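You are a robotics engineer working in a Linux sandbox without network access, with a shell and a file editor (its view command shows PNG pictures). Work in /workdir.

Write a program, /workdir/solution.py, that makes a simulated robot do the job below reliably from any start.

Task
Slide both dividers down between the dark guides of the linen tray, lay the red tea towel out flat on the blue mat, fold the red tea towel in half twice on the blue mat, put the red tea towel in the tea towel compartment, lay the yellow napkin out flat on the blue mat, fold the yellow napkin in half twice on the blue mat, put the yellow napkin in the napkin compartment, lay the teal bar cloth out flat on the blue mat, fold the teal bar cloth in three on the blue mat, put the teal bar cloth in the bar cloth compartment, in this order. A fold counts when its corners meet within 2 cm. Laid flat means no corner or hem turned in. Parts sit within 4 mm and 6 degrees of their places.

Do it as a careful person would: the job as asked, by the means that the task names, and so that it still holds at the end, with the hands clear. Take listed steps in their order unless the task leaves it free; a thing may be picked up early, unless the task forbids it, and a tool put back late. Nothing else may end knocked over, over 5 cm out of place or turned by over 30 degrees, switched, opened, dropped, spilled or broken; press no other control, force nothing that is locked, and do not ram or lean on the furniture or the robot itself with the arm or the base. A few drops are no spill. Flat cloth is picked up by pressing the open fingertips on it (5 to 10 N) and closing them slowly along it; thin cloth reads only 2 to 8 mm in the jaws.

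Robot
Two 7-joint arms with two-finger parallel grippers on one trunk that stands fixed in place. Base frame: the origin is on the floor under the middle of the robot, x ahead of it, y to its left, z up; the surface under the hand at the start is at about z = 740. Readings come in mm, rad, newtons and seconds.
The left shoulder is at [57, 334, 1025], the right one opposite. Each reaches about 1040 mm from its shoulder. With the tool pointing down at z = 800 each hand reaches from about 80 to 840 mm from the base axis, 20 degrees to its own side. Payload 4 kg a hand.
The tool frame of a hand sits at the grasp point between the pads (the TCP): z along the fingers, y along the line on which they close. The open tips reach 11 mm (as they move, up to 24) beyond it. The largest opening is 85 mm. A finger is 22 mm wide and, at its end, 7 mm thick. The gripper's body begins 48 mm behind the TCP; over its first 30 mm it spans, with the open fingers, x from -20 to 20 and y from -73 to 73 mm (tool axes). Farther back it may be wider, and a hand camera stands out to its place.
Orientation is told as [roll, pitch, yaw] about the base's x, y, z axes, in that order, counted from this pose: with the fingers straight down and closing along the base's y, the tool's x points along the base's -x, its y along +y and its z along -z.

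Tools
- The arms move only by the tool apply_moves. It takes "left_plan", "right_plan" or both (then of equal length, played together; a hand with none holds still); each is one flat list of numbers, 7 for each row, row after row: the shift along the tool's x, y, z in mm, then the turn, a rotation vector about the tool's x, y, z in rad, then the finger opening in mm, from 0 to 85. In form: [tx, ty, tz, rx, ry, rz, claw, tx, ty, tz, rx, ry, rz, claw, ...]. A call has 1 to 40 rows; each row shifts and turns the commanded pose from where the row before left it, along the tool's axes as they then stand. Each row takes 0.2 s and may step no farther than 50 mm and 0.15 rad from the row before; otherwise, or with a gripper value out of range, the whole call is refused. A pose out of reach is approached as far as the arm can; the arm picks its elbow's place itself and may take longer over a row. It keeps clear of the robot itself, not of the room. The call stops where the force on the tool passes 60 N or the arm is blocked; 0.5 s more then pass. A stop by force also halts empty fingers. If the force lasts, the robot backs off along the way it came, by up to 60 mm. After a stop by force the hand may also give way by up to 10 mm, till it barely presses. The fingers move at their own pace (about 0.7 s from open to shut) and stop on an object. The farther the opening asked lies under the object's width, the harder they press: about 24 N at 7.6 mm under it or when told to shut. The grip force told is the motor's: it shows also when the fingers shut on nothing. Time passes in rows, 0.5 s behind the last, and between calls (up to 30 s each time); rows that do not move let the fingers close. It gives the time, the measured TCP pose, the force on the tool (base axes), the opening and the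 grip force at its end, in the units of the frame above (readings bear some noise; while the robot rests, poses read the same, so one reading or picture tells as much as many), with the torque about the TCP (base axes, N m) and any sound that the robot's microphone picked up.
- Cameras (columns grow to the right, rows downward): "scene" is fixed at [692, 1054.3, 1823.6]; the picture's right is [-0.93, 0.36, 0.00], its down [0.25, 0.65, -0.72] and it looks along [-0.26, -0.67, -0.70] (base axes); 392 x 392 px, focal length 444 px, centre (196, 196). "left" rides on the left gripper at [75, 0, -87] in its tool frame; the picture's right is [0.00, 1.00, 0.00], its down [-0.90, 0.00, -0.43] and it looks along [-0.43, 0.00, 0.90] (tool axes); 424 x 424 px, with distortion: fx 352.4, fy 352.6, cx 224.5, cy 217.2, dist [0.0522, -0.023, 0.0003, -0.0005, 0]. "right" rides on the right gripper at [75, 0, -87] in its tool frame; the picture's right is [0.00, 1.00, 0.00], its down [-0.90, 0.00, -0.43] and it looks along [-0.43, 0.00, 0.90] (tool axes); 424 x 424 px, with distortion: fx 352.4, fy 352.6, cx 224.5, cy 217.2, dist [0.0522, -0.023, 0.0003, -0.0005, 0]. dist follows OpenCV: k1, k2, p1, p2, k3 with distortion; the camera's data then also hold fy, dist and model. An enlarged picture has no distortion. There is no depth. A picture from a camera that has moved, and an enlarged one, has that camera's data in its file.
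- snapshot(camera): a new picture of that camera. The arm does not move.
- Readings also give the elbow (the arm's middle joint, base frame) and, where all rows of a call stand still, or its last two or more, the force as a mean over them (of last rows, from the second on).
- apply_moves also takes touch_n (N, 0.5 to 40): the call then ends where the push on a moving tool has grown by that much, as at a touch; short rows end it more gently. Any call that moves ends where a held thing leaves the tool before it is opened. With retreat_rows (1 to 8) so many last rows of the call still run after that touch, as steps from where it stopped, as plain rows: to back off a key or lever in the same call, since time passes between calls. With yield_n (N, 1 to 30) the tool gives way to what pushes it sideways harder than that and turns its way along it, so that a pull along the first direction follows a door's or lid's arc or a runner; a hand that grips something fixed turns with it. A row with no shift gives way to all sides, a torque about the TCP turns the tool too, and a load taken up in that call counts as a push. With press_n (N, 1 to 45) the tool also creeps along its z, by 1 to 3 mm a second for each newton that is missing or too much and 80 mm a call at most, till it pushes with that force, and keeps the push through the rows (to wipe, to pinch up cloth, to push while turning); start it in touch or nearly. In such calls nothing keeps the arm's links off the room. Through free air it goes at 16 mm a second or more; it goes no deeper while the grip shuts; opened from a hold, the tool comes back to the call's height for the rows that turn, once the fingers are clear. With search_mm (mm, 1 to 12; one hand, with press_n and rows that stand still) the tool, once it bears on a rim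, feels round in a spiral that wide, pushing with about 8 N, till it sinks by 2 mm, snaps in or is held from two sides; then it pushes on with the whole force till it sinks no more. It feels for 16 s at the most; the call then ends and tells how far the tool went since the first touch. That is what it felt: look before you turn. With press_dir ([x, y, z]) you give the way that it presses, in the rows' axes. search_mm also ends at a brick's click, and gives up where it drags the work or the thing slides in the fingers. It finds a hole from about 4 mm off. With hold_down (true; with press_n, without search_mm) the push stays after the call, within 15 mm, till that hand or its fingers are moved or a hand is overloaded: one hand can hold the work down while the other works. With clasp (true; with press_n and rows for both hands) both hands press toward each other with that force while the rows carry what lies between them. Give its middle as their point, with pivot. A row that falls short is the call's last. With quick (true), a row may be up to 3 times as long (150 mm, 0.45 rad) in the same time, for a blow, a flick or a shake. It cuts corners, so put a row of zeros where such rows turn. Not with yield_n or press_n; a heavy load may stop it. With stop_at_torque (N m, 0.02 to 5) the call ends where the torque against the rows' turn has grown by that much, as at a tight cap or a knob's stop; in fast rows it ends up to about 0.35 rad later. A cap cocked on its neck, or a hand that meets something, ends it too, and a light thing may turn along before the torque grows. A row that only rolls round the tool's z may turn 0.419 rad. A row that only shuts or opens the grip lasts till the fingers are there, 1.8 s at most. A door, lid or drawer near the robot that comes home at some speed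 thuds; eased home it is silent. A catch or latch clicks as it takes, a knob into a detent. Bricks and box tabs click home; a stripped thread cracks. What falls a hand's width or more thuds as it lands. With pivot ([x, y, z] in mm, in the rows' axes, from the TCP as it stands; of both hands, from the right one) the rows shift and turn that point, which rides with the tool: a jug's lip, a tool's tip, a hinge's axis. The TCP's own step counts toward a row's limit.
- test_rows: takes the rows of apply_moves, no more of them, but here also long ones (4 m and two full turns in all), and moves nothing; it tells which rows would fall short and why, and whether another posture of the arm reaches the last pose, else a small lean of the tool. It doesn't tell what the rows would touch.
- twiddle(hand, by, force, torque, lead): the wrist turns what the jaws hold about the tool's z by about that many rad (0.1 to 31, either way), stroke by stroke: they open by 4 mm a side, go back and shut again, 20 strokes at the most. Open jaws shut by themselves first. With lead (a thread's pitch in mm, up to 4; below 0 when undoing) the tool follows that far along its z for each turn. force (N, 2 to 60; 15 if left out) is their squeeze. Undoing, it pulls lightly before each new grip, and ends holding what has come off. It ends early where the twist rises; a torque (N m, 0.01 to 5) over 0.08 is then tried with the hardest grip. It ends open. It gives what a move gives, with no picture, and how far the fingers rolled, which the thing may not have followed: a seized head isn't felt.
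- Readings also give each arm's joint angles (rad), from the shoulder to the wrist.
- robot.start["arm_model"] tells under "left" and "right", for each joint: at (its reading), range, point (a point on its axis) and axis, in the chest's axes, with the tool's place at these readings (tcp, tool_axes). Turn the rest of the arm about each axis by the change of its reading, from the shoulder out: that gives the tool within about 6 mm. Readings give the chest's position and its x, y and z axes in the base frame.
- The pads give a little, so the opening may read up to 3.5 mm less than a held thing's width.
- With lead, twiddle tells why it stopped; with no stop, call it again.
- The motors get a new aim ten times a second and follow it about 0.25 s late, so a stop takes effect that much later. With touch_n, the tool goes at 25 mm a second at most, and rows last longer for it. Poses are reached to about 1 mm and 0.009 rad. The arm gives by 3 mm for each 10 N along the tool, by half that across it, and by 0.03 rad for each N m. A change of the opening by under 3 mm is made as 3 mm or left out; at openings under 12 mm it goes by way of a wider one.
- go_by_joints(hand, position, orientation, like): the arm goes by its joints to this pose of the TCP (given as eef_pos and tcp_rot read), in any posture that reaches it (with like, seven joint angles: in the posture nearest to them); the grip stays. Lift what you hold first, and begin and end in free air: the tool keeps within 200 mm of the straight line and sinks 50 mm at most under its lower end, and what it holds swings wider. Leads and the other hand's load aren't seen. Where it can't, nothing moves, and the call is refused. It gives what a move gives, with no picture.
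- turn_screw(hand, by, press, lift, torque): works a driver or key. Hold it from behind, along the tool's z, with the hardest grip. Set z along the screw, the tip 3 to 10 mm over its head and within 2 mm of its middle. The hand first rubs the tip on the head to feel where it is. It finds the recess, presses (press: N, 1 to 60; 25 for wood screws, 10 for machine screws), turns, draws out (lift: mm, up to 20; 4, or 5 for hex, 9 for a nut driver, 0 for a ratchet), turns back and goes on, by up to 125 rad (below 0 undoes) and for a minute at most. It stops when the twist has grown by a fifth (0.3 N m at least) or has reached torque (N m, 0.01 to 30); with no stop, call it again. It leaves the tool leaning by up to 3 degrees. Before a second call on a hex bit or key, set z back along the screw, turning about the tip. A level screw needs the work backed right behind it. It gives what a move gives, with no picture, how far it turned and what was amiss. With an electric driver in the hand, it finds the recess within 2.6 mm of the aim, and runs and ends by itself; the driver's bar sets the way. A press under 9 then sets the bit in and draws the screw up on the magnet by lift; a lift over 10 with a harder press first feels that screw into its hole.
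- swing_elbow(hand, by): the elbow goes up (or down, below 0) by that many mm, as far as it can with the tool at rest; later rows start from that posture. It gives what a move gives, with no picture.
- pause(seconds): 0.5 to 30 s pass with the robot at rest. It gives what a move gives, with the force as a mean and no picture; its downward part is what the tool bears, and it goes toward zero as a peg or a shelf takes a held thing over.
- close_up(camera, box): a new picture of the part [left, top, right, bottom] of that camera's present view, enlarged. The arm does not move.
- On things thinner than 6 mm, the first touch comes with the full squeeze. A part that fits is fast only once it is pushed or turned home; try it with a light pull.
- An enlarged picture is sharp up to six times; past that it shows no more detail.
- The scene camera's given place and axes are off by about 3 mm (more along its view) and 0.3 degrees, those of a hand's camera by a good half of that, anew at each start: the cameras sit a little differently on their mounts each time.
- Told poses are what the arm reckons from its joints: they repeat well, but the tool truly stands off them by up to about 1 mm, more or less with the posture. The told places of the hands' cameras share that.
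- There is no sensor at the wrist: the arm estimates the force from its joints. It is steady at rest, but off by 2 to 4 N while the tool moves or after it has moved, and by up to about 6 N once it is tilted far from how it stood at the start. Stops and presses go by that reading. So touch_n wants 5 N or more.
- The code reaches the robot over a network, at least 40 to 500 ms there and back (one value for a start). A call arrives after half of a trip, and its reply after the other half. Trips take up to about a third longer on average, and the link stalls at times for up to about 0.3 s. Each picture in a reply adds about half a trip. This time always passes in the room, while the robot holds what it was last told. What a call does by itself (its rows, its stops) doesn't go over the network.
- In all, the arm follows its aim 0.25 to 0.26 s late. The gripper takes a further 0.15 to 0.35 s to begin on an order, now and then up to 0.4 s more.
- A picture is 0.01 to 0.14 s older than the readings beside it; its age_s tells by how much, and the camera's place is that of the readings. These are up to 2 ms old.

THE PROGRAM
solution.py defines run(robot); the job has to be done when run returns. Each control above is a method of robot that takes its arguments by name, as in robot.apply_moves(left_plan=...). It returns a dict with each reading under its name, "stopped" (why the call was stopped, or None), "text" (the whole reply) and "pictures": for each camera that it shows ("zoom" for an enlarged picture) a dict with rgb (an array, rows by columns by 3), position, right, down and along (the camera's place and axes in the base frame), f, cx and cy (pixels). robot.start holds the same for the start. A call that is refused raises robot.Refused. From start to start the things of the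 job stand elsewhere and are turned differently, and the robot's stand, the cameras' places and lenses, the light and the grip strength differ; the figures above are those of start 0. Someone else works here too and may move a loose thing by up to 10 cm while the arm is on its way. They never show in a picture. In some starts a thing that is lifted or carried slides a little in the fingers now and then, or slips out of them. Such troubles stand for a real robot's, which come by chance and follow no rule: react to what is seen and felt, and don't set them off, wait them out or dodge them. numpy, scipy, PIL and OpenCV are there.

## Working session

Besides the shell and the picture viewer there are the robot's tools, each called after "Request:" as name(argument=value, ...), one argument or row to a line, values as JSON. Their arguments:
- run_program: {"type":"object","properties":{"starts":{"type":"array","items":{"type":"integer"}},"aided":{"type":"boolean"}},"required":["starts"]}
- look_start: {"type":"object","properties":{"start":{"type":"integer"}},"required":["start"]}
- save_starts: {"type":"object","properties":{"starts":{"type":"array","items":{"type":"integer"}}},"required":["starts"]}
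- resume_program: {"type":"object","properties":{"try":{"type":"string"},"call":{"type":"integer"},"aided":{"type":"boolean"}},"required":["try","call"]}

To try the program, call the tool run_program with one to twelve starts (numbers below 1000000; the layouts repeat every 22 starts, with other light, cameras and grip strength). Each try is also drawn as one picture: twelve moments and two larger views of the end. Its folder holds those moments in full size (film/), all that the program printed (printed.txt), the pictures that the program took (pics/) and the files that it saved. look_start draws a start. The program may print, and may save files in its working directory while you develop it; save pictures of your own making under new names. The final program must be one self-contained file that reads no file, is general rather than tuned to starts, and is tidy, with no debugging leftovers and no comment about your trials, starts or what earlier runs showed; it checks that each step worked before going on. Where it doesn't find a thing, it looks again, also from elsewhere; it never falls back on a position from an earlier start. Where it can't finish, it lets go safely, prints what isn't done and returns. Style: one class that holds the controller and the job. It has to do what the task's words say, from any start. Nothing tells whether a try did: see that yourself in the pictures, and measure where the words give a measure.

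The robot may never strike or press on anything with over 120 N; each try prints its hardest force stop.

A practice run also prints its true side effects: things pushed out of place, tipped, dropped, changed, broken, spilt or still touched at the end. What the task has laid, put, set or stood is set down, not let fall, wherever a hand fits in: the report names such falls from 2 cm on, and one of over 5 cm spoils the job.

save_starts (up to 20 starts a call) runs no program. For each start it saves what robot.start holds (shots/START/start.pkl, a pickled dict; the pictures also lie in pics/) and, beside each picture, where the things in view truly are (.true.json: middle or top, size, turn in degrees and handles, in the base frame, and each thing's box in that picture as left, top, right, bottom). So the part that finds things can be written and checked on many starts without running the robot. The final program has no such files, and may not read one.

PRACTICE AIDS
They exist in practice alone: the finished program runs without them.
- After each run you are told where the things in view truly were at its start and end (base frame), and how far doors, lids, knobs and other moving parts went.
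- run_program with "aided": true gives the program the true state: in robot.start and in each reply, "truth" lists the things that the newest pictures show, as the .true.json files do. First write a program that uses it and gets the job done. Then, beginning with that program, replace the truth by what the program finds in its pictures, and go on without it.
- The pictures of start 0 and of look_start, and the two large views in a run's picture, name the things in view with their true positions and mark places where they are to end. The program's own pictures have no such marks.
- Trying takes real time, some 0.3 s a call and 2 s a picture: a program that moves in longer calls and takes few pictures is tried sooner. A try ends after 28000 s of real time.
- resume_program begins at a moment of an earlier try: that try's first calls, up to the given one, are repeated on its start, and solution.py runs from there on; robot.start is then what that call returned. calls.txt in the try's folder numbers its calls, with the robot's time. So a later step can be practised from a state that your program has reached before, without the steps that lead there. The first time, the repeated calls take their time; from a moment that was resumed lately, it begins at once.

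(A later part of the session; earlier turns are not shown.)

```bash
cd /workdir; cat dev/p4_cloth.py
```

```text
    # ------------------------------------------------------------------ handling cloth

    def work_fingers(self, hands, widths, draws, force):
        """Press the fingertips on the cloth and take them through the widths.

        A hand with a way in `draws` moves so that its finger on that side stays in its place."""
        for _ in range(3):
            now, first = self.poses(hands), min(self.width(hand) for hand in hands)
            path = [{hand: shifted(now[hand], [*draws.get(hand, np.zeros(2)) * (first - width) / 2, tip_rise(first) - tip_rise(width)])
                     for hand in hands} for width in widths]
            downward = {"press_dir": (-axes_of(*now.values())[2]).tolist()} if len(now) == 1 else {}
            if self.play(path, widths, press_n=force, **downward):
                return
            reached = min(self.width(hand) for hand in hands)
            widths = [reached] * 3 + [width for width in widths[:-1] if (width - reached) * (widths[-1] - reached) > 0] + widths[-1:]

    def pinch(self, poses, opening, draws={}, lift=(0, 0, 30), pile=0.0):
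        """Pinch the cloth at the given poses and raise it a little.  True if every hand has it.

        A hand that comes up empty tries again, with a wider bite, where its fingers met."""
        def at(height):
            return {hand: at_height(pose, self.level + height + pile * (height > 10) + 11 * np.sin(np.linalg.norm(pose[4:])) - tip_rise(opening))
                    for hand, pose in poses.items()}

        hands = list(poses)
        if not self.travel(eased(at(65), 20)[0], opening):
            return False
        for _ in range(3):
            if not self.move(at(32)):
                break
            self.move(at(7), step=5, touch_n=7)
            if any(self.pose(hand)[2] > pose[2] and self.force(hand)[2] > 4 for hand, pose in at(16).items()):
                break
            self.work_fingers(poses, [opening] * 5 + [*np.arange(opening - 5, 12, -5), 0, 0, 0], draws, 10)
            shut = {hand: at_height(pose, max(pose[2], self.level + 5)) for hand, pose in self.poses(hands).items()}
            self.move({hand: shifted(pose, lift) for hand, pose in shut.items()})
            if self.holds(hands):
                return True
            poses, opening, draws = {hand: shut[hand] for hand in hands if not self.holds([hand])}, min(opening + 8, 85), {}
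            self.grip.update(dict.fromkeys(poses, opening))
            self.move({**shut, **at(32)})
        return False

    def holds(self, hands):
        return all(self.width(hand) > 0.6 for hand in hands)

    def let_go(self, hands, opening=36.0):
        self.set_fingers(hands, opening)
        self.nudge(hands, [0, 0, 60], step=30)

    def give_up_hold(self, hands=HANDS):
        """Trail whatever the hands still hold down on the mat, and let go."""
        hands = sorted(hands, key=lambda hand: (self.holds([hand]), self.pose(hand)[2]))
        for hand in hands:
            pose = self.pose(hand)
            if hand == hands[-1] and self.holds([hand]):
                height = pose[2] - self.level
                toward = unit(self.mat - pose[:2]) * min(height, np.linalg.norm(self.mat - pose[:2]) + 60) * (height > 70)
                self.move(eased({hand: pose_at(pose[:2] + toward, self.level + 25, pose[3])})[0], step=30)
            self.set_fingers([hand], 50)
            self.nudge([hand], [0, 0, 30] - 50 * axes_of(self.pose(hand))[:, 2], step=30)
            self.move({hand: self.rest_pose(hand)})

    def plan_lay(self, holds, inward, span, landings, profile, face=1):
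        """A way to lift a cloth by two holds, keep them `span` apart and trail it down, with its cost.

        A hold is a spot and the direction in which the fingers close.  The cloth lies toward `inward`.
        The profile gives the way down as (distance to go, height, lean)."""
        drafts = []
        for (left, right), (trail, end, price) in itertools.product((holds, holds[::-1]), landings):
            line, centre = left[0] - right[0], (left[0] + right[0]) / 2
            outward = -face * np.sign(cross(line, inward)) * normal(line)
            turn = wrapped(bearing(trail) - bearing(outward))
            top, height = end - profile[0][0] * trail, profile[0][1]
            keys = [(centre, 0, 0, np.linalg.norm(line), 0, 20), (centre, 60, 0, span - 3, 0, 4),
                    ((2 * centre + top) / 3, max(height * 0.6, 80), 0.25, span - 3, 0, 1),
                    ((centre + 2 * top) / 3, height * 0.9, 0.65, span - 3, 0, 1), (top, height, 1, span - 3, 0, 1)]
            keys += [(end - back * trail, z, 1, span, lean, 1 if back else 8) for back, z, lean in profile]
            for yaws in itertools.product(yaws_across("left", *left), yaws_across("right", *right)):
                stations = [({hand: pose_at(middle + SIDE[hand] * apart / 2 * heading(bearing(line) + turn * share),
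                                            self.level + z, yaw + turn * share, lean * trail)
                              for hand, yaw in zip(HANDS, yaws)}, rocking) for middle, z, share, apart, lean, rocking in keys]
                drafts.append((stations, price + 0.1 * abs(turn)))
        return best_way(drafts)

    def line_of_hands(self):
        return self.pose("left")[:2] - self.pose("right")[:2]

    def tension(self):
        return (self.force("right") - self.force("left"))[:2] @ unit(self.line_of_hands()) / 2

    def stretch(self, longest):
        """Part the hands till the cloth between them is just taut; gives by how much they have parted."""
        line = self.line_of_hands()
        for _ in range(3):
            room = longest - np.linalg.norm(self.line_of_hands())
            parted = {hand: shifted(self.pose(hand), SIDE[hand] * room / 2 * unit(line)) for hand in HANDS}
            if room < 5 or self.move(parted, step=5, touch_n=5) or self.tension() > 1.8 or not self.holds(HANDS):
                break
        return self.line_of_hands() - line - (1.5 * np.clip(self.tension(), 0, 14) + 2) * unit(line)

    # ------------------------------------------------------------------ spreading
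    # The cloth is hung up by a pinch in its middle.  A corner that hangs out is taken flat between the
    # pads, and the free hand runs down its hem to the next corner.  So no corner gets a crease.

    def work_place(self):
        return np.array([self.mat[0], np.clip(0, self.mat[1] - 110, self.mat[1] + 20)])

    def is_free(self, spot):
        """Whether fingers can come down on a spot: on the table, and clear of the tray and the divider rest."""
        return spot[0] > self.mat[0] - MAT_SIZE[0] / 2 - 5 and all(
            cv2.pointPolygonTest(box.astype(np.float32), tuple(map(float, spot)), True) < -28 for box in self.obstacles + [footprint(self.tray, TRAY)])

    def find_cloth(self, colour):
        """The shape of a cloth, wherever it lies."""
        for middle in self.sightings(lambda pic, places: patch_of(pic, colour, places, self.level + 10)[0]):
            hand = "left" if middle[1] > -100 else "right"
            for _ in range(2):
                self.travel(self.view_poses([hand], middle, 10), 85)
                shape = self.shape_in([self.picture(hand)], colour, middle)
                if shape is None or shape["whole"]:
                    break
                middle = shape["middle"]
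            if shape is not None:
                return shape
        raise Stuck(f"the {CLOTHS[colour]['name']} is not to be seen")

    def hang_up(self, shape, colour):
        """Pinch a cloth off its middle, so that one corner hangs lowest, and hold it up over the mat.

        Gives the hand that has it, or None."""
        outline, diagonal, drafts = shape["outline"], np.hypot(*CLOTHS[colour]["size"]), []
        offsets = (outline[::12] - shape["middle"]) * self.random.uniform(0.3, 0.5, (len(outline[::12]), 1))
        spots = shape["middle"] + offsets
        merits = np.array([min(cv2.pointPolygonTest(outline.astype(np.float32), tuple(spot), True), 30.) * self.is_free(spot) for spot in spots])
        merits += (merits > 12) * np.linalg.norm(offsets, axis=1) / 2
        for index in [*np.argsort(-merits)[:3], np.argmin(spots[:, 0] + 1000 * (merits <= 12))]:
            for hand, across in itertools.product(HANDS, (AHEAD, LEFTWARD)):
                for yaw in yaws_across(hand, spots[index], across) if merits[index] > 8 else ():
                    stations = [(pose_at(spots[index], self.level, yaw), 20), (pose_at(spots[index], self.level + 60, yaw), 20),
                                (pose_at((3 * spots[index] + self.work_place()) / 4, self.level + 0.8 * diagonal, yaw), 1),
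                                (pose_at(self.work_place(), self.level + min(diagonal, 420), SIDE[hand] * 0.85 * np.pi), 1)]
                    drafts.append(([({hand: pose}, rocking) for pose, rocking in stations], 0.3 * (hand == "right") - merits[index] / 100))
        way, _ = best_way(drafts, 6)
        if way is None:
            raise Stuck(f"the {CLOTHS[colour]['name']} is out of reach")
        (hand,) = way[0]
        self.travel({OTHER[hand]: self.rest_pose(OTHER[hand])})
        return hand if self.pinch(way[0], 44) and self.move(*way[2:], step=35) and self.holds([hand]) else None

    def side_view(self, hand, colour, azimuth):
        """Look from the side at a cloth that hangs low over the mat.

        Gives the camera's place; for each downward tip of the outline, the lines of sight to it and
        to its edges; and a test that tells which places the cloth may fill."""
        axis, out = self.work_place(), heading(azimuth)
        pose = pose_at(axis, self.level + 75, azimuth + SIDE[hand] * np.pi, 0.77 * out)
        self.move(eased({hand: shifted(pose, np.r_[265 * out, 118] - axes_of(pose) @ CAMERA)})[0], grip=85)
        pic = self.picture(hand)
        eye, places = pic["position"], grid((0, self.level + 60), (160, 120))
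        xy, z = axis + places[..., :1] * normal(out), places[..., 1]
        behind = lifted(pic, xy, np.minimum(z, eye[2] - 1)[..., None], self.level)
        tint, seen = sample(pic, xy, z)
        seen &= np.linalg.norm(behind - xy, axis=-1) < 750
        maybe, sure = colour_masks(tint, colour)
        hides_mat = self.on_mat(behind, -6) & (tint[..., :2] @ MAT_TINT < 0.55 * MAT_TINT @ MAT_TINT)
        labels, _ = ndimage.label(ndimage.binary_opening(seen & (hides_mat | maybe & (distance_to(sure) < 24)), np.ones((2, 2))))
        parts = np.flatnonzero(np.bincount(labels[sure])[1:] > 40) + 1
        inner, tips = ndimage.binary_erosion(seen, iterations=3), []
        for label in parts:
            outline = outline_of(labels == label, places)
            heights = outline[:, 1] + 1e-6 * np.arange(len(outline))
            for index in np.flatnonzero(heights == ndimage.minimum_filter1d(heights, 31, mode="wrap")):
                tip, *edges = points = outline[(index + np.array([0, -26, 26])) % len(outline)]
                if inner[tuple(np.round(tip - places[0, 0]).astype(int))] and cross(*(edges - tip)) < 60:
                    tips.append(np.c_[axis + points[:, :1] * normal(out), points[:, 1]] - eye)

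        def may_fill(points):
            hits = eye + (points - eye) * ((axis - eye[:2]) @ out) / ((points - eye)[:, :2] @ out)[:, None]
            cells = np.c_[(hits[:, :2] - axis) @ normal(out), hits[:, 2]] - places[0, 0]
            return ndimage.map_coordinates(np.isin(labels, parts) | ~seen, cells.T, order=0, cval=1)

        self.hook("view", eye, tips)
        return eye, sorted(tips, key=lambda sights: sights[0, 2])[:5], may_fill

    def corner_holds(self, hand, colour):
        """The ways to take a corner of the cloth that hangs from the other hand.

        Each tells the holder's yaw that turns the corner's edge to this hand, the spot to take as seen from the
        holder, the hand's roll, the slant of the far hem, a cost, and what share of the fingers may meet cloth."""
        side, holder = SIDE[hand], self.pose(OTHER[hand])
        azimuths = sorted(side * np.array([0.75, 1.3, 1.85]), key=lambda azimuth: abs(azimuth - bearing(self.pose(hand)[4:])))
        eyes, tips, tests = zip(*[self.side_view(hand, colour, azimuth) for azimuth in azimuths])
        lowest = min([eye[2] + found[0][0, 2] for eye, found in zip(eyes, tips) if found], default=0)
        for sights in itertools.product(*tips):
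            tip, miss = meeting_point(eyes, [sight[0] for sight in sights])
            if miss > 4 or tip[2] < self.level + 8:
                continue
            hems, misfit = hems_at(tip, eyes, sights)
            for near, far in (hems, hems[::-1]):
                face, spot = np.cross(near, far), tip + 13 * near + 14 * far
                out = unit(normal(face[:2])) * np.sign(normal(face[:2]) @ (near - far)[:2])
                x, y, _ = axes_of(pose_at(spot, 0, bearing(out) + np.pi, 1.5 * out)).T
                roll = np.clip(np.arctan((face @ x) / (face @ y)), -0.6, 0.6)
                jaws = spot + (JAWS + [0, 0, 12]) @ axes_of(pose_at(spot, 0, bearing(out) + np.pi + roll, 1.5 * out)).T
                risk = np.all([may_fill(jaws) for may_fill in tests], 0).mean()
                cost = miss / 10 + 2 * misfit + 0.7 * far[2] + face[2] ** 2 + (tip[2] - lowest) / 60 + max(0, (holder[:2] - tip[:2]) @ out) / 80
                self.hook("tip", tip, miss, misfit, cost, risk, wrapped(side * 1.35 - bearing(out)))
                for turn in wrapped(side * 1.35 - bearing(out)) + np.array([0, 2, -2]) * np.pi:
                    if wrist_room(OTHER[hand], shifted(holder, [0, 0, 0, turn])) > 0.25:
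                        yield dict(yaw=holder[3] + turn, spot=spun(spot - holder[:3], turn), roll=roll, slant=np.arcsin(far[2]),
                                   cost=cost + 0.05 * abs(turn), risk=risk + 0.1 * (abs(turn) > 0.9))

    def turn_holder(self, holder, z, yaw, rise=0.0):
        """Hold the cloth at a height and a yaw, leaning so that the hand can still go up by `rise`, and let it settle."""
        self.move({holder: at_height(eased({holder: pose_at(self.work_place(), z + rise, yaw)})[0][holder], z)}, step=20)
        self.set_fingers([holder], *[0] * 6)

    def choose_corner(self, hand, colour):
        """Turn the hanging cloth till a corner shows that the fingers can reach freely; gives the way to take it, or None."""
        holder, options, yaws = OTHER[hand], [], []
        for _ in range(5):
            now = self.pose(holder)
            eye, tips, _ = self.side_view(hand, colour, SIDE[hand] * 0.75)
            rise = self.level + 60 - eye[2] - tips[0][0, 2] if tips else -90
            if abs(rise) < 20 or now[2] + rise < self.level + 130:
                break
            self.turn_holder(holder, now[2] + rise, now[3], 80)
        for good_enough in (1.3, 1.4, 1.5, 1.7, 2.0):
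            if yaws:
                unseen = [option for option in options if np.abs(wrapped(option["yaw"] - np.array(yaws))).min() > 0.4]
                unseen.append(dict(cost=2.0, yaw=SIDE[holder] * (0.2 * np.pi + (abs(yaws[-1]) + 0.9) % (1.5 * np.pi))))
                self.turn_holder(holder, self.pose(holder)[2], min(unseen, key=lambda option: option["cost"])["yaw"], 80)
            if not self.holds([holder]):
                break
            yaws.append(self.pose(holder)[3])
            options += self.corner_holds(hand, colour)
            free = [option for option in options if option["risk"] < 0.12 and option["cost"] < good_enough]
            if free:
                return min(free, key=lambda option: option["cost"] + 3 * option["risk"])
        return None

    def take_corner(self, hand, colour):
        """Take a corner of the cloth that the other hand holds up; gives the slant of its far hem, or None."""
        holder, out, hold = OTHER[hand], heading(SIDE[hand] * 1.35), self.choose_corner(hand, colour)
        if hold is None:
            return None
        self.hook("choice", hold)
        pose = pose_at(self.work_place() + hold["spot"][:2], self.level + 150, SIDE[hand] * (1.35 + np.pi) + hold["roll"], 1.5 * out)
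        self.move({hand: shifted(pose, [*190 * out, 40])}, grip=38)
        self.turn_holder(holder, pose[2] - hold["spot"][2], hold["yaw"])
        pose[:3], ahead = self.pose(holder)[:3] + hold["spot"], axes_of(pose)[:, 2]
        self.move({hand: shifted(pose, -70 * ahead)}, {hand: shifted(pose, 12 * ahead)}, step=28)
        self.hook("at tip", hand)
        self.set_fingers([hand], 0)
        return hold["slant"] if self.holds([hand]) else None

    def tracing(self, hand, top, down, back):
        """The level pose of a hand at the hem that hangs from the other one."""
        return {hand: pose_at(top[:2] + [0, SIDE[hand] * back], top[2] - down, SIDE[hand] * OUTWARD, (0, SIDE[hand] * 1.38))}

    def presenting(self, hand, colour, lean):
        """The pose from which a hand lets a cloth hang by its corner, with a hem toward the other hand."""
        z = self.level + np.hypot(*CLOTHS[colour]["size"]) + 20
        return eased({hand: pose_at(self.work_place(), z, SIDE[hand] * np.pi / 2, (0, SIDE[hand] * min(lean, 1.2)))}, 5)[0]

    def hand_over(self, hand, colour):
        """Raise the hand that has a corner, rolling it with the cloth while the other one swings round and lets go."""
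        other, side = OTHER[hand], SIDE[hand]
        low, high, top = self.pose(hand), self.pose(other), self.presenting(hand, colour, 0)[hand]
        way = []
        for share in (1 / 3, 2 / 3, 1):
            pose = low + share * (pose_at(top, top[2], top[3] + side * (np.pi - 2.1), (0, side * 1.4)) - low)
            apart = min(np.linalg.norm(high[:3] - low[:3]) * (1 - 0.25 * share), 330 - 130 * share)
            swung = pose[:3] + [-apart * np.sin(2.1 * share), -35 * side * share, apart * np.cos(2.1 * share)]
            way.append(eased({hand: pose, other: np.r_[swung, high[3:]]})[0])
        if not self.move(*way, step=30):
            return False
        self.set_fingers([other], 50)
        self.nudge([other], [0, -side * 120, 30])
        return self.holds([hand])

    def trace_hem(self, hand, colour, lengths, held, lean):
        """Run loose jaws down the hem from the other hand, which has `held` of it, and take the next corner.

        Whether the hem is still between the pads is felt by shutting them.  They back away from it till they
        lose it, and so learn where to take it near its edge.  Gives which of the lengths it has, or None."""
        holder, gap = OTHER[hand], CLOTHS[colour]["thickness"] + 7
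        self.grip[hand] = 40
        self.move({**self.presenting(holder, colour, lean), **self.tracing(hand, self.presenting(holder, colour, 0)[holder], 100, 170)}, step=30)
        self.set_fingers([holder], *[0] * 5)
        top = self.pose(holder)

        def at(along, back):
            return self.tracing(hand, top, np.sqrt(along ** 2 - back ** 2), back)

        def slide(*stations):
            path = [self.poses([hand])] + self.path_through(stations, 18)
            self.play(path + path[-1:] * 4, [gap] * (len(path) + 3) + [0])
            self.hook("slid", hand)
            return self.holds([hand]) and self.width(hand) < gap - 2

        def slide_from_top(end, back):
            self.move(self.tracing(hand, top, top[2] - self.pose(hand)[2], 170), self.tracing(hand, top, 30, 90), grip=40)
            self.move(at(30, -4), step=20)
            self.hook("enter", hand)
            way = [at(end - 50, back - 14), at(end, back - 14)] * (back > 20)
            return slide(at(end - 100, min(back, 0)), *way, at(end - 50, back - 14 * (back > 20)), at(end, back))

        length, end, back = lengths[0], lengths[0] - held - 18, 6
        if not (self.holds([holder]) and slide_from_top(end, back)):
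            return None
        if lengths[-1] > length and slide(at(end + lengths[-1] - length, 20)):
            length, end, back = lengths[-1], end + lengths[-1] - length, 20
        if self.holds([hand]) or slide_from_top(end, back):
            while back < 140 and slide(at(end - 50, back), at(end, back + 14)):
                back += 14
        return length if any(slide_from_top(end, back - margin) for margin in (9, 22)) else None

    def lay_out(self, tracer, colour, slant):
        """Draw the hem between the hands level and taut, trail the cloth down on the mat and let go.

        The hands lean far out at first, so that the pull goes through the very hem.  Then they tilt forward:
        as the hem goes slack, it falls away from the cloth."""
        holder, now, (width, depth) = OTHER[tracer], self.poses(), CLOTHS[colour]["size"]
        span, room = np.linalg.norm(now[holder][:3] - now[tracer][:3]), max(MAT_SIZE[1] - width - 40, 0) / 2
        end = self.mat + [depth / 2 - 28, np.clip(60 - self.mat[1], 0, room)]
        over_tray = np.interp(end[1] - width / 2 - footprint(self.tray, TRAY)[:, 1].max(), [80, 200], [0.45, 0])
        wide = {holder: 1.45, tracer: max(slant, 0) + 0.5}
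        low = {holder: 0.8 - over_tray * (holder == "right"), tracer: 0.45 - over_tray * (tracer == "right")}

        def station(to_go, z, span, tilt, leans, swing=np.pi / 2):
            half = span / 2 * np.array([0, SIDE[holder] * np.sin(swing), np.cos(swing)])
            return eased({hand: shifted(tilted(pose_at(end - [to_go, 0], self.level + z, SIDE[hand] * yaw, (0, SIDE[hand] * leans[hand])), tilt), way * half)
                          for hand, yaw, way in ((holder, np.pi / 2, 1), (tracer, OUTWARD, -1))})[0]

        def taut():
            return np.linalg.norm(self.line_of_hands() + self.stretch(width - 10))

        height = (now[holder][2] + now[tracer][2]) / 2 - self.level
        if not self.move(station(depth / 2, height + 10, span - 8, 0, {holder: 1.3, tracer: 1.3}, 0.8),
                         station(depth / 2, depth + 30, span - 8, 0, wide), step=30):
            return False
        span = taut()
        self.hook("taut", span)
        if not (self.holds(HANDS) and self.move(station(depth / 2 + 30, depth + 30, span, 0.8, wide), station(depth - 10, depth + 25, span - 2, 0.8, low), step=30)):
            return False
        span = taut()
        self.hook("taut", span)
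        if not (self.holds(HANDS) and self.move(*[station(share * (depth - 10), 18 + share * (depth - 18), span, 0.7, low) for share in (1, 0.5, 0)], step=30)):
            return False
        self.hook("down")
        self.set_fingers(HANDS, 20)
        self.move(station(-40, 18, span, 0.5, low), station(-45, 80, span, 0.3, low), step=20)
        return True

    def open_in_air(self, shape, colour):
        """Take a cloth up, get hold of both ends of a long hem and lay it down by these."""
        holder = self.hang_up(shape, colour)
        slant = holder and self.take_corner(OTHER[holder], colour)
        if slant is None:
            return False
        lengths, held = sorted(set(CLOTHS[colour]["size"])), 26
        while True:
            holder = OTHER[holder]
            if not self.hand_over(holder, colour):
                return False
            for lean in (0.55, 0.25):
                length = self.trace_hem(OTHER[holder], colour, lengths, held, slant + lean)
                if length is not None or not self.holds([holder]):
                    break
            if length is None or not self.holds(HANDS):
                return False
            if length == lengths[-1]:
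                return self.lay_out(OTHER[holder], colour, slant)
            lengths, held, slant = lengths[1:], 26, 0

    def flat_quad(self, shape, colour, leeway=0.0):
        """The corners of a cloth that lies flat on the mat, else None."""
        quad, misfit = quad_of(shape["outline"])
        sides = np.sort(np.linalg.norm(quad - np.roll(quad, 1, 0), axis=1))
        blunt = max(np.linalg.norm(shape["outline"] - corner, axis=1).min() for corner in quad)
        short = np.repeat(CLOTHS[colour]["size"][::-1], 2) - sides
        flat = shape["whole"] and max(misfit, blunt) < 8 + leeway and np.abs(short).max() < 16 + leeway and self.on_mat(quad, 3).all()
        return quad if flat else None

    def spread(self, colour, tries=8):
        """Lay a cloth out flat on the mat; gives its corners."""
        shape = None
        for count in range(tries):
            if not self.open_in_air(shape or self.find_cloth(colour), colour):
                self.give_up_hold()
            shape = self.look_at_mat(colour)
            quad = shape and self.flat_quad(shape, colour, count)
            if quad is not None:
                return quad
        raise Stuck(f"the {CLOTHS[colour]['name']} does not lie flat")
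```

```bash
cd /workdir; cat dev/p5_fold.py; cat dev/dbg.py; cat dev/teal.py
```

```text
    # ------------------------------------------------------------------ folding

    @staticmethod
    def facing(quad, way):
        """A figure's corners, beginning with the two of the side that lies farthest along a way."""
        return np.roll(quad, -np.argmax((quad + np.roll(quad, -1, 0)) @ way), 0)

    def lift_in_half(self, quad, trail):
        """Lift a cloth by its middle line and trail it down doubled, with the fold toward `trail`."""
        quad = self.facing(quad, trail)
        middles = (quad[[0, 1]] + quad[[3, 2]]) / 2
        along, width = unit(middles[1] - middles[0]), np.linalg.norm(middles[1] - middles[0])
        depth = np.linalg.norm(quad[0] + quad[1] - quad[2] - quad[3]) / 4
        hang = depth - 24
        middle = self.mat + [35 + depth / 2 - MAT_SIZE[0] / 2, min(MAT_SIZE[1] / 2 - width / 2 - 10, 50)]
        way, _ = self.plan_lay([(spot, normal(along)) for spot in middles + [13 * along, -13 * along]], -trail, width - 27,
                               [(trail, middle + (depth / 2 - 22) * trail, 0)],
                               [(hang + 45, hang + 35, 0), (hang / 2 + 25, hang / 2 + 15, 0.2), (0, 10, 0.4)])
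        if way and self.pinch(way[0], 56) and self.move(*way[2:6]) and self.move(*way[5:], step=30):
            self.let_go(HANDS, 24)
        else:
            self.give_up_hold(HANDS)

    def ends_of(self, quad, out, spine):
        """A strip's corners: the end toward `out`, then the other, each with its corner at the spine first."""
        quad = self.facing(quad, out)
        return quad[[0, 1, 3, 2]] if (quad[0] - quad[1]) @ spine > 0 else quad[[1, 0, 2, 3]]

    def scoop(self, hand, ends, inset, opening=52, depth=24, bite=40, back=65, rock=0.0, lift=20):
        """Take a strip's end flat between the pads, `inset` from its open side.

        The other hand lifts the strip by its spine, so that the lower finger can slide under every layer."""
        def under(aside, reach, height=1.5, width=opening):
            spot = ends[1] + aside * across - reach * out
            pose = pose_at(spot, self.level + height + 6, yaws_across(hand, spot, out)[0], 1.03 * out)
            return shifted(pose, width / 2 * np.r_[-np.cos(1.03) * out, np.sin(1.03)] + tip_rise(width) * axes_of(pose)[:, 2])

        helper, breadth = OTHER[hand], np.linalg.norm(ends[0] - ends[1])
        out, across = unit(ends[0] + ends[1] - ends[2] - ends[3]), unit(ends[0] - ends[1])
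        spot = ends[0] + back * unit(ends[2] - ends[0]) - (bite / 2 - 7) * across
        yaw = max(yaws_across(helper, spot, normal(out)), key=lambda yaw: heading(yaw) @ out)
        hold = eased({helper: pose_at(spot, self.level + 20, yaw, -0.15 * out + rock * across)}, 20)[0][helper]
        self.travel({hand: under(breadth + 18, -70, 90), **eased({helper: at_height(hold, self.level + 70)})[0]}, opening)
        if not self.pinch({helper: hold}, bite, {helper: -across}, [*8 * across, lift, 0, *-0.2 * out - rock * across]):
            self.let_go([helper])
            return False
        self.move({hand: under(breadth + 18, -10, 20)}, {hand: under(breadth + 18, depth)}, step=30)
        self.hook("lift")
        self.move({hand: under(inset, depth)}, step=12)
        self.hook("in")
        self.nudge([helper], [*6 * across, 6 - lift])
        self.play([{hand: under(inset, depth, 2.5, opening * share)} for share in (1, 1, 0.75, 0.5, 0.25, 0, 0, 0)], 0)
        self.set_fingers([helper], bite)
        self.move(*[{helper: shifted(self.pose(helper), [*-away * out, up])} for away, up in ((20, 50), (120, 140))], {helper: self.rest_pose(helper)})
        self.hook("held")
        return self.holds([hand])

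    def fold_end_over(self, quad, spine):
        """Take a strip's left end over onto its right end."""
        ends, inset = self.ends_of(quad, LEFTWARD, spine), 52
        if not self.scoop("left", ends, inset):
            return self.let_go(["left"])
        back = unit(ends[1] - ends[3])
        start, end = self.pose("left"), ends[3] + inset * unit(ends[2] - ends[3]) + 20 * back
        half = np.linalg.norm(end - start[:2]) / 2
        keys = [(0.08, 0.3 * half + 10, 0.75), (0.3, 0.76 * half + 9, 0.3), (0.6, 0.76 * half + 9, 0), (0.85, 0.4 * half + 18, -0.3), (1, 18, -0.4)]
        way = [eased({"left": pose_at(start[:2] + share * (end - start[:2]), self.level + z, start[3], lean * back)})[0] for share, z, lean in keys]
        if self.move(*way, step=28):
            self.hook("end")
            return self.let_go(["left"], 50)
        self.give_up_hold(["left"])

    def turn_flap(self, quad, forth, short_of, low):
        """Pinch the rear hem at its corners and lay it over, to end `short_of` the opposite edge."""
        quad = self.facing(quad, -forth)
        along = unit(quad[1] - quad[0])
        forth, insets = normal(along), np.array([14 * along, -14 * along])
        starts = quad[:2] + insets + 13 * forth
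        ends = starts + np.outer((quad[[3, 2]] - starts) @ forth - short_of - 42, forth)
        high = 0.38 * np.linalg.norm(ends - starts, axis=1).mean() + low / 2
        keys = [(0, 0, 0, 20), (0.15, 45, 0, 4), (0.4, high, 0, 1), (0.7, high, 0.2, 1), (0.9, low + 0.4 * high, 0.3, 1), (1, low, 0.3, 4)]
        drafts = []
        for hands in itertools.permutations(HANDS):
            for yaws in itertools.product(*[yaws_across(hand, start, forth) for hand, start in zip(hands, starts)]):
                drafts.append(([({hand: pose_at(start + share * (end - start), self.level + z, yaw, lean * forth)
                                  for hand, start, end, yaw in zip(hands, starts, ends, yaws)}, rocking) for share, z, lean, rocking in keys], 0))
        way, _ = best_way(drafts)
        if way and self.pinch(way[0], 30, dict.fromkeys(HANDS, forth)) and self.move(*way[2:], step=28):
            self.hook("end")
            self.let_go(HANDS, 40)
        else:
            self.give_up_hold(HANDS)

    # ------------------------------------------------------------------ putting away

    def slide(self, quad, by):
        """Slide a folded cloth along the mat under the left hand's fingertips."""
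        front = self.facing(quad, by)[:2]
        spot = front.mean(0) - 30 * unit(by)
        pose = pose_at(spot, self.level + 70, yaws_across("left", spot, front[1] - front[0])[0])
        self.travel({"left": pose}, 60)
        self.move({"left": at_height(pose, self.level + 30)})
        self.move({"left": at_height(pose, self.level + 8)}, step=5, touch_n=6)
        self.set_fingers(["left"], *[60] * 5, press_n=5)
        self.nudge(["left"], by, step=12, press_n=5)
        self.nudge(["left"], [0, 0, 60], step=30)

    def compartment(self, colour):
        return self.tray[:2] + CLOTHS[colour]["compartment"] * heading(self.tray[3])

    def carry(self, colour, quad, spine, inset=46, **how):
        """Take a folded cloth by its open end and trail it into its compartment.

        The hand leans as it did in taking it: so the leaves land as they lay."""
        ends = self.ends_of(quad, -LEFTWARD, spine)
        if not self.scoop("right", ends, inset, **how):
            return self.let_go(["right"])
        edge, far = (ends[k + 1] + inset * unit(ends[k] - ends[k + 1]) for k in (0, 2))
        start, out, length = self.pose("right"), unit(edge - far), np.linalg.norm(edge - far)
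        hang, floor, drafts = length - 24, self.level + 6, []
        last_lean = np.interp(270 - hang, [40, 60, 80, 100, 125, 150], [0, 0.3, 0.5, 0.63, 0.88, 1])
        for turn in (0, np.pi, -np.pi):
            trail = -normal(heading(wrapped(self.tray[3], np.pi) + turn))
            first = self.compartment(colour) + (edge - quad.mean(0)) @ normal(out) * normal(trail) - 130 * trail
            yaw = start[3] + turn + wrapped(bearing(trail) - bearing(out) - turn)
            stations = [pose_at(start[:2] - 0.2 * hang * out, self.level + 0.5 * hang, start[3], out),
                        pose_at(start[:2] - 0.6 * hang * out, floor + hang + 60, start[3], 0.7 * out)]
            stations += [pose_at(first + along * trail, floor + z, yaw, lean * trail) for along, z, lean in
                         ((25, hang + 60, 0.7), (32, hang + 10, 1.03), (hang / 2 + 20, hang / 2 + 15, 1.03),
                          (hang - 20, 50, min(last_lean + 0.3, 1.03)), (hang, 15, last_lean))]
            drafts.append(([({"right": pose}, 0.6) for pose in stations], 0.1 * abs(turn)))
        way, cost = best_way(drafts)
        self.log("cost", cost, [np.round(w["right"], 2) for w in way or []])
        if way and self.move(*way[:3], step=30) and self.hook("hang") and self.move(*way[3:], step=25):
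            self.hook("end")
            return self.let_go(["right"], 40)
        self.give_up_hold(["right"])

    def hook(self, tag, *what):
        return True
"""Logging wrapper around the job class (development only)."""
import os, time, pickle, traceback, functools
import numpy as np
import job
from job import *
np.set_printoptions(precision=2, suppress=True, linewidth=200)
def short(v):
        if 'outline' in v: return f"<shape area {v['area']} whole {v['whole']} mid {np.round(v['middle'])}>"
        if 'rgb' in v: return '<pic>'
        return '{' + ', '.join(f'{k}: {short(x)}' for k, x in v.items()) + '}'
    if isinstance(v, (list, tuple)): return '[' + ', '.join(short(x) for x in v[:8]) + ']'
    if isinstance(v, (float, np.floating)): return f'{v:.2f}'
    return str(v)
class Spy:
    def __init__(s, robot, owner): s._r = robot; s._o = owner; s.start = robot.start; s.Refused = robot.Refused; s.calls = 0
    def __getattr__(s, name):
        f = getattr(s._r, name)
        def call(**kw):
            s.calls += 1
            try: r = f(**kw)
            except s.Refused as e:
                s._o.log('REFUSED', name, e); raise
            if r.get('pictures') and r.get('truth'): s._o.truth = r['truth']
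            if name not in ('snapshot', 'close_up'):
                notes = [l[:170] for l in r['text'].split('\n') if not l.startswith(('left_', 'right_', 'time_s', 'chest', 'every row')) and 'joints allow' not in l]
                n = max([len(kw.get(h + '_plan', [])) // 7 for h in HANDS])
                hs = [h for h in HANDS if h + '_plan' in kw or kw.get('hand') == h]
                st = [f"{h[0]}{np.round(r[h + '_eef_pos']).astype(int)} w{r[h + '_gripper_width']} F{np.round(r[h + '_force'], 1)} j{np.round(r[h + '_joint angles'], 1)}" for h in hs if h + '_eef_pos' in r]
                if 'time_s' in r: s._o.now = r['time_s']
                s._o.log('    .', name[:5], n, {k: v for k, v in kw.items() if k in ('touch_n', 'press_n', 'quick', 'yield_n', 'search_mm')} or '', *st, *notes)
            return r
        return call
TRACE = "hang_up take_corner hand_over trace_hem lay_out open_in_air find_cloth scoop lift_in_half fold_end_over turn_flap slide carry find_mat fetch drag_out lay_by_two stretch pinch look_at_mat spread fold fold_over give_up_hold put_away fit_divider tray_at dividers_in take_divider stand_divider turn_on_edge slide_in is_seated tray_has_moved".split()
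class Debug(LinenJob):
    def __init__(s, robot):
        s.t0 = time.time(); s.now = 0; s.truth = robot.start.get('truth'); s.nshot = 0; s.depth = 0; s.stack = []
        super().__init__(Spy(robot, s))
        for name in dir(LinenJob):
            if name in TRACE: setattr(s, name, s.traced(name, getattr(s, name)))
    def traced(s, name, f):
        def g(*a, **k):
            s.log('>', name, *[short(x[0] if isinstance(x, list) and x and isinstance(x[0], dict) else x) for x in a]); s.stack.append(name)
            try: r = f(*a, **k)
            finally: s.stack.pop()
            if name == 'look_at_mat' and r:
                s.log('  T', s.true(a[0], True))
                with open(f'look{s.nshot:03d}.pkl', 'wb') as fh: pickle.dump(dict(colour=a[0], shape={k: v for k, v in r.items() if k != 'pic'}, truth=s.true(a[0]), level=s.level, mat=s.mat, shots=(s.nshot - 1, s.nshot)), fh)
            if name == 'look_at_mat' and r:
                q, m = quad_of(r['outline']); s.log('  Q', np.round(q).astype(int).tolist(), 'sides', np.round(np.linalg.norm(q - np.roll(q, 1, 0), axis=1)), 'misfit %.1f' % m, 'blunt', np.array([np.linalg.norm(r['outline'] - c, axis=1).min() for c in q]).round(1))
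            elif r is not None: s.log('<', name, short(r))
            return r
        return g
    def true(s, name, brief=False):
        r = [t for t in s.truth or [] if name in t['name']]
        if not r: return None
        return (r[0].get('lies_open'), r[0].get('top_z'), np.array(r[0]['own_corners']).astype(int).tolist()) if brief else r[0]
    def log(s, *a):
        with open('log.txt', 'a') as f: print(f"[{getattr(getattr(s, 'robot', None), 'calls', 0):3d} {s.now:5.0f} {time.time() - s.t0:4.0f}]", *a, file=f)
    def develop(s, pic, camera):
        out = super().develop(pic, camera); s.nshot += 1
        with open(f"shot{s.nshot:03d}_{s.stack[-1] if s.stack else ''}.pkl", 'wb') as f:
            pickle.dump(dict(pic={k: v for k, v in out.items() if k != 'tint'}, truth=s.truth, level=s.level, mat=s.mat, pose={h: s.pose(h) for h in HANDS}), f)
        return out
def start_number(): return int(os.getcwd().split('start')[-1].split('_')[0])
def guarded(c, f):
    try: f()
    except Exception as e:
        c.log('EXC', traceback.format_exc()); print('EXC', repr(e))

def save_state(c):
    with open('state.pkl', 'wb') as f: pickle.dump({k: getattr(c, k) for k in ('mat', 'mat_turn', 'level', 'mount', 'tray', 'obstacles')}, f)
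def load_state(c, run):
    c.__dict__.update({k: v for k, v in pickle.load(open(f'/workdir/runs/{run}/state.pkl', 'rb')).items() if k != 'tray_in_scene'})

def peek(c, tag, cams):
    import cv2
    ims = []
    for cam in cams:
        r = c.robot.snapshot(camera=cam); ims.append(cv2.resize(r['pictures'][cam]['rgb'], (424, 424)))
    c.npeek = getattr(c, 'npeek', 0) + 1
    if len(cams) == 1 and cams[0] in HANDS:
        p = r['pictures'][cams[0]]; u = np.array([p['right'][2], p['down'][2]])
        if np.linalg.norm(u) > .45: ims = [np.ascontiguousarray(np.rot90(ims[0], int(np.round(np.arctan2(u[0], -u[1]) / (np.pi / 2)))))]
    im = np.clip(np.vstack(ims) * 1.3, 0, 255).astype(np.uint8); cv2.putText(im, tag, (5, 20), 0, .7, (255, 255, 255), 2)
    cv2.imwrite(f'peek{c.npeek:02d}.png', im[..., ::-1])

def zoom(c, hand, P, tag, half=55, yaw=None, lean=0.5, height=60):
    """Close look at point P from a slant."""
    import cv2
    yaw = SIDE[hand] * OUTWARD if yaw is None else yaw
    cam = -heading(yaw)
    pose = pose_at(np.asarray(P[:2]) + cam * 75, c.level + height, yaw, lean * cam)
    c.travel(eased({hand: pose})[0], 85)
    r = c.robot.snapshot(camera=hand); pic = r['pictures'][hand]
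    u = project(pic, np.array([P[0], P[1], c.level + 5.]))
    s = half * pic['f'] / np.linalg.norm(pic['position'] - [P[0], P[1], c.level])
    M = np.array([[2 * s / 424, 0, u[0] - s], [0, 2 * s / 424, u[1] - s]])
    im = cv2.warpAffine(pic['rgb'], M, (424, 424), flags=cv2.WARP_INVERSE_MAP | cv2.INTER_CUBIC)
    c.npeek = getattr(c, 'npeek', 0) + 1
    im = np.clip(im * 1.3, 0, 255).astype(np.uint8); cv2.putText(im, tag, (5, 25), 0, .9, (255, 255, 255), 2)
    cv2.imwrite(f'peek{c.npeek:02d}.png', im[..., ::-1])
def corners(c, colour, cam='scene'):
    c.robot.snapshot(camera=cam); return np.array(c.true(colour)['own_corners'])
def shear(q):
    a = q[1] - q[0] + q[2] - q[3]; b = q[3] - q[0] + q[2] - q[1]; return np.degrees(np.arcsin(unit(a[:2]) @ unit(b[:2])))
def report(c, colour, tag):
    s = c.look_at_mat(colour); T = c.true(colour); P = np.array(T['own_corners']); q = quad_of(s['outline'])[0]
    d = np.linalg.norm(P[:, None, :2] - P[None, :, :2], axis=2)
    c.log('RES', tag, P.astype(int).tolist(), 'top', T['top_z'], 'open', T['lies_open'], 'shear %.1f' % shear(q) if T['lies_open'] > .7 else np.sort(d + 999 * np.eye(4), 1)[:, 0].round() if T['lies_open'] > .4 else d.max().round())
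    return q
def pk(c, colour, tag, cams=HANDS): peek(c, tag, cams); c.log('PK', tag, c.true(colour, True), c.width('left'), c.width('right'))
X, Y = np.array([1., 0]), np.array([0, 1.])
def truth_setup(c, robot):
    def rect(t): return cv2.boxPoints((tuple(t['centre'][:2]), tuple(t['size'][:2]), t['yaw']))
    T = {t['name']: t for t in robot.start['truth']}
    c.obstacles = [rect(T[k]) for k in ('divider rest',) if k in T] + [rect(t) for t in robot.start['truth'] if t['name'] == 'bamboo divider']
    for h in HANDS: c.take_posture(h)
    c.find_mat(); c.tray = np.r_[c.mat + [85, -420], 764, 0, 0, 0]; save_state(c)
def final(c, colour):
    c.travel(c.view_poses(['right'], c.compartment(colour), 30, 200), 85); pk(c, colour, 'view', ['right'])
    P = np.array(c.true(colour)['own_corners']); c.log('RES put', P.astype(int).tolist(), np.linalg.norm(P[:, None, :2] - P[None, :, :2], axis=2).max().round(), np.linalg.norm(P[:, None] - P[None], axis=2).max().round())
def hooks(c, colour, tags):
    def hook(tag):
        step = c.stack[0] if c.stack else ''
        if (step, tag) in tags or tag in tags: pk(c, colour, step[:5] + ' ' + tag, ['right' if step == 'carry' else 'left'])
        return True
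    c.hook = hook

def local(c, hand):
    P = np.array(c.true(c.colour)['own_corners']); p = c.pose(hand); L = (P - p[:3]) @ axes_of(p); k = np.linalg.norm(L, axis=1).argmin()
    return f"{hand[0]} w{c.width(hand)} c{k} {np.round(L[k]).astype(int).tolist()}"
def air_hooks(c, colour, peeks=('at tip', 'enter', 'down')):
    c.colour = colour
    def hook(tag, *a):
        if tag == 'view':
            with open(f'view{c.nshot:03d}.pkl', 'wb') as f: pickle.dump(a, f)
        elif tag == 'tip':
            P = np.array(c.true(colour)['own_corners']); k = np.linalg.norm(P - a[0], axis=1).argmin()
            c.log('RES tip', a[0].round(), 'c%d' % k, 'err', (a[0] - P[k]).round(), 'miss %.1f mf %.2f cost %.2f risk %.2f turn %.2f' % a[1:], 'z', np.sort(P[:, 2]).round())
        elif tag == 'choice': c.log('RES', tag, *[short(x) for x in a])
        elif tag == 'taut': peek(c, tag, HANDS); c.log('RES taut', short(a[0]), *[local(c, h) for h in HANDS])
        elif tag in ('at tip', 'slid', 'enter', 'over', 'down'):
            cam = a[0] if a else 'scene'
            if tag in peeks: peek(c, tag, [cam])
            elif tag == 'slid':
                c.log('RES slid', c.width(cam), round(c.pose(cam)[1] - c.pose(OTHER[cam])[1])); return True
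            else: return True
            c.log('RES', tag, *[local(c, h) for h in (HANDS if tag in ('down', 'over') else [OTHER[cam]] if tag == 'enter' else [cam])], c.true(colour, True))
        return True
    c.hook = hook
from dbg import *
def zoom_scene(c, P, tag, half=45):
    pic = c.robot.start['pictures']['scene']; u = project(pic, np.array(P, float))
    box = [int(np.clip(v, 0, 391)) for v in (u[0] - half, u[1] - half, u[0] + half, u[1] + half)]
    r = c.robot.close_up(camera='scene', box=box); c.npeek = getattr(c, 'npeek', 0) + 1
    im = np.clip(cv2.resize(r['pictures']['zoom']['rgb'], (424, 424)) * 1.3, 0, 255).astype(np.uint8); cv2.putText(im, tag, (5, 20), 0, .7, (255, 255, 255), 2)
    cv2.imwrite(f'peek{c.npeek:02d}.png', im[..., ::-1])
def teal_report(c, tag):
    s = c.look_at_mat('teal'); T = c.true('teal'); q = quad_of(s['outline'])[0]
    c.log('RES', tag, np.array(T['own_corners']).astype(int).tolist(), 'top', T['top_z'], 'quad', c.facing(q, -X).round().astype(int).tolist()); return q
def teal_carry(c, q, how):
    q = c.facing(q, -X); along = unit(q[1] - q[0]); along *= np.sign(along[1]); mid = q.mean(0); goal = c.compartment('teal'); turn = wrapped(-bearing(along) + np.pi / 2)
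    if how in 'ab':
        across = normal(along) if how == 'a' else along
        poses = {'right': pose_at(mid, 0, yaws_across('right', mid, across)[0])}; opening = 85 if how == 'a' else 70; draws = {}
    elif how == 'c':
        poses = {h: pose_at(mid + SIDE[h] * 72 * along, 0, yaws_across(h, mid, along)[0], SIDE[h] * 0.15 * along) for h in HANDS}; opening = 56; draws = {h: -SIDE[h] * along for h in HANDS}
    else:
        spine = (q[2] + q[3]) / 2; out = unit(spine - mid)
        poses = {h: pose_at(spine - 17 * out + SIDE[h] * 75 * along, 0, SIDE[h] * OUTWARD - turn) for h in HANDS}; opening = 48; draws = {h: -out for h in HANDS}
    ok = c.pinch(poses, opening, draws, pile=22); hands = list(poses); c.log('RES pinch', how, ok, [c.width(h) for h in hands])
    now = c.poses(hands); centre = np.mean([p[:2] for p in now.values()], 0)
    def at(xy, z): return eased({h: pose_at(xy + spun(np.r_[p[:2] - centre, 0], turn)[:2], c.level + z, p[3] + turn) for h, p in now.items()}, 0.8)[0]
    high = 170 if how in 'ab' else 140
    c.move(at(centre, high), step=25); zoom_scene(c, [*centre, c.level + high - 50], 'hang ' + how, 55); c.log('RES hang', c.true('teal', True))
    if how == 'd': c.move(at(goal - [32, 0], high), at(goal - [32, 0], 80), at(goal + [5, 0], 55), at(goal + [24, 0], 24), step=25)
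    else: c.move(at(goal, high), at(goal, 24), step=25)
    zoom_scene(c, [*goal, c.level + 30], 'down ' + how)
    c.set_fingers(hands, {'a': 60, 'b': 70, 'c': 45, 'd': 30}[how]); c.move({h: shifted(c.pose(h), -80 * axes_of(c.pose(h))[:, 2]) for h in hands}, step=20)
    if len(hands) == 2: c.move({'left': c.rest_pose('left')})
    c.travel(c.view_poses(['right'], goal, 30, 200), 85); pk(c, 'teal', 'view', ['right'])
```

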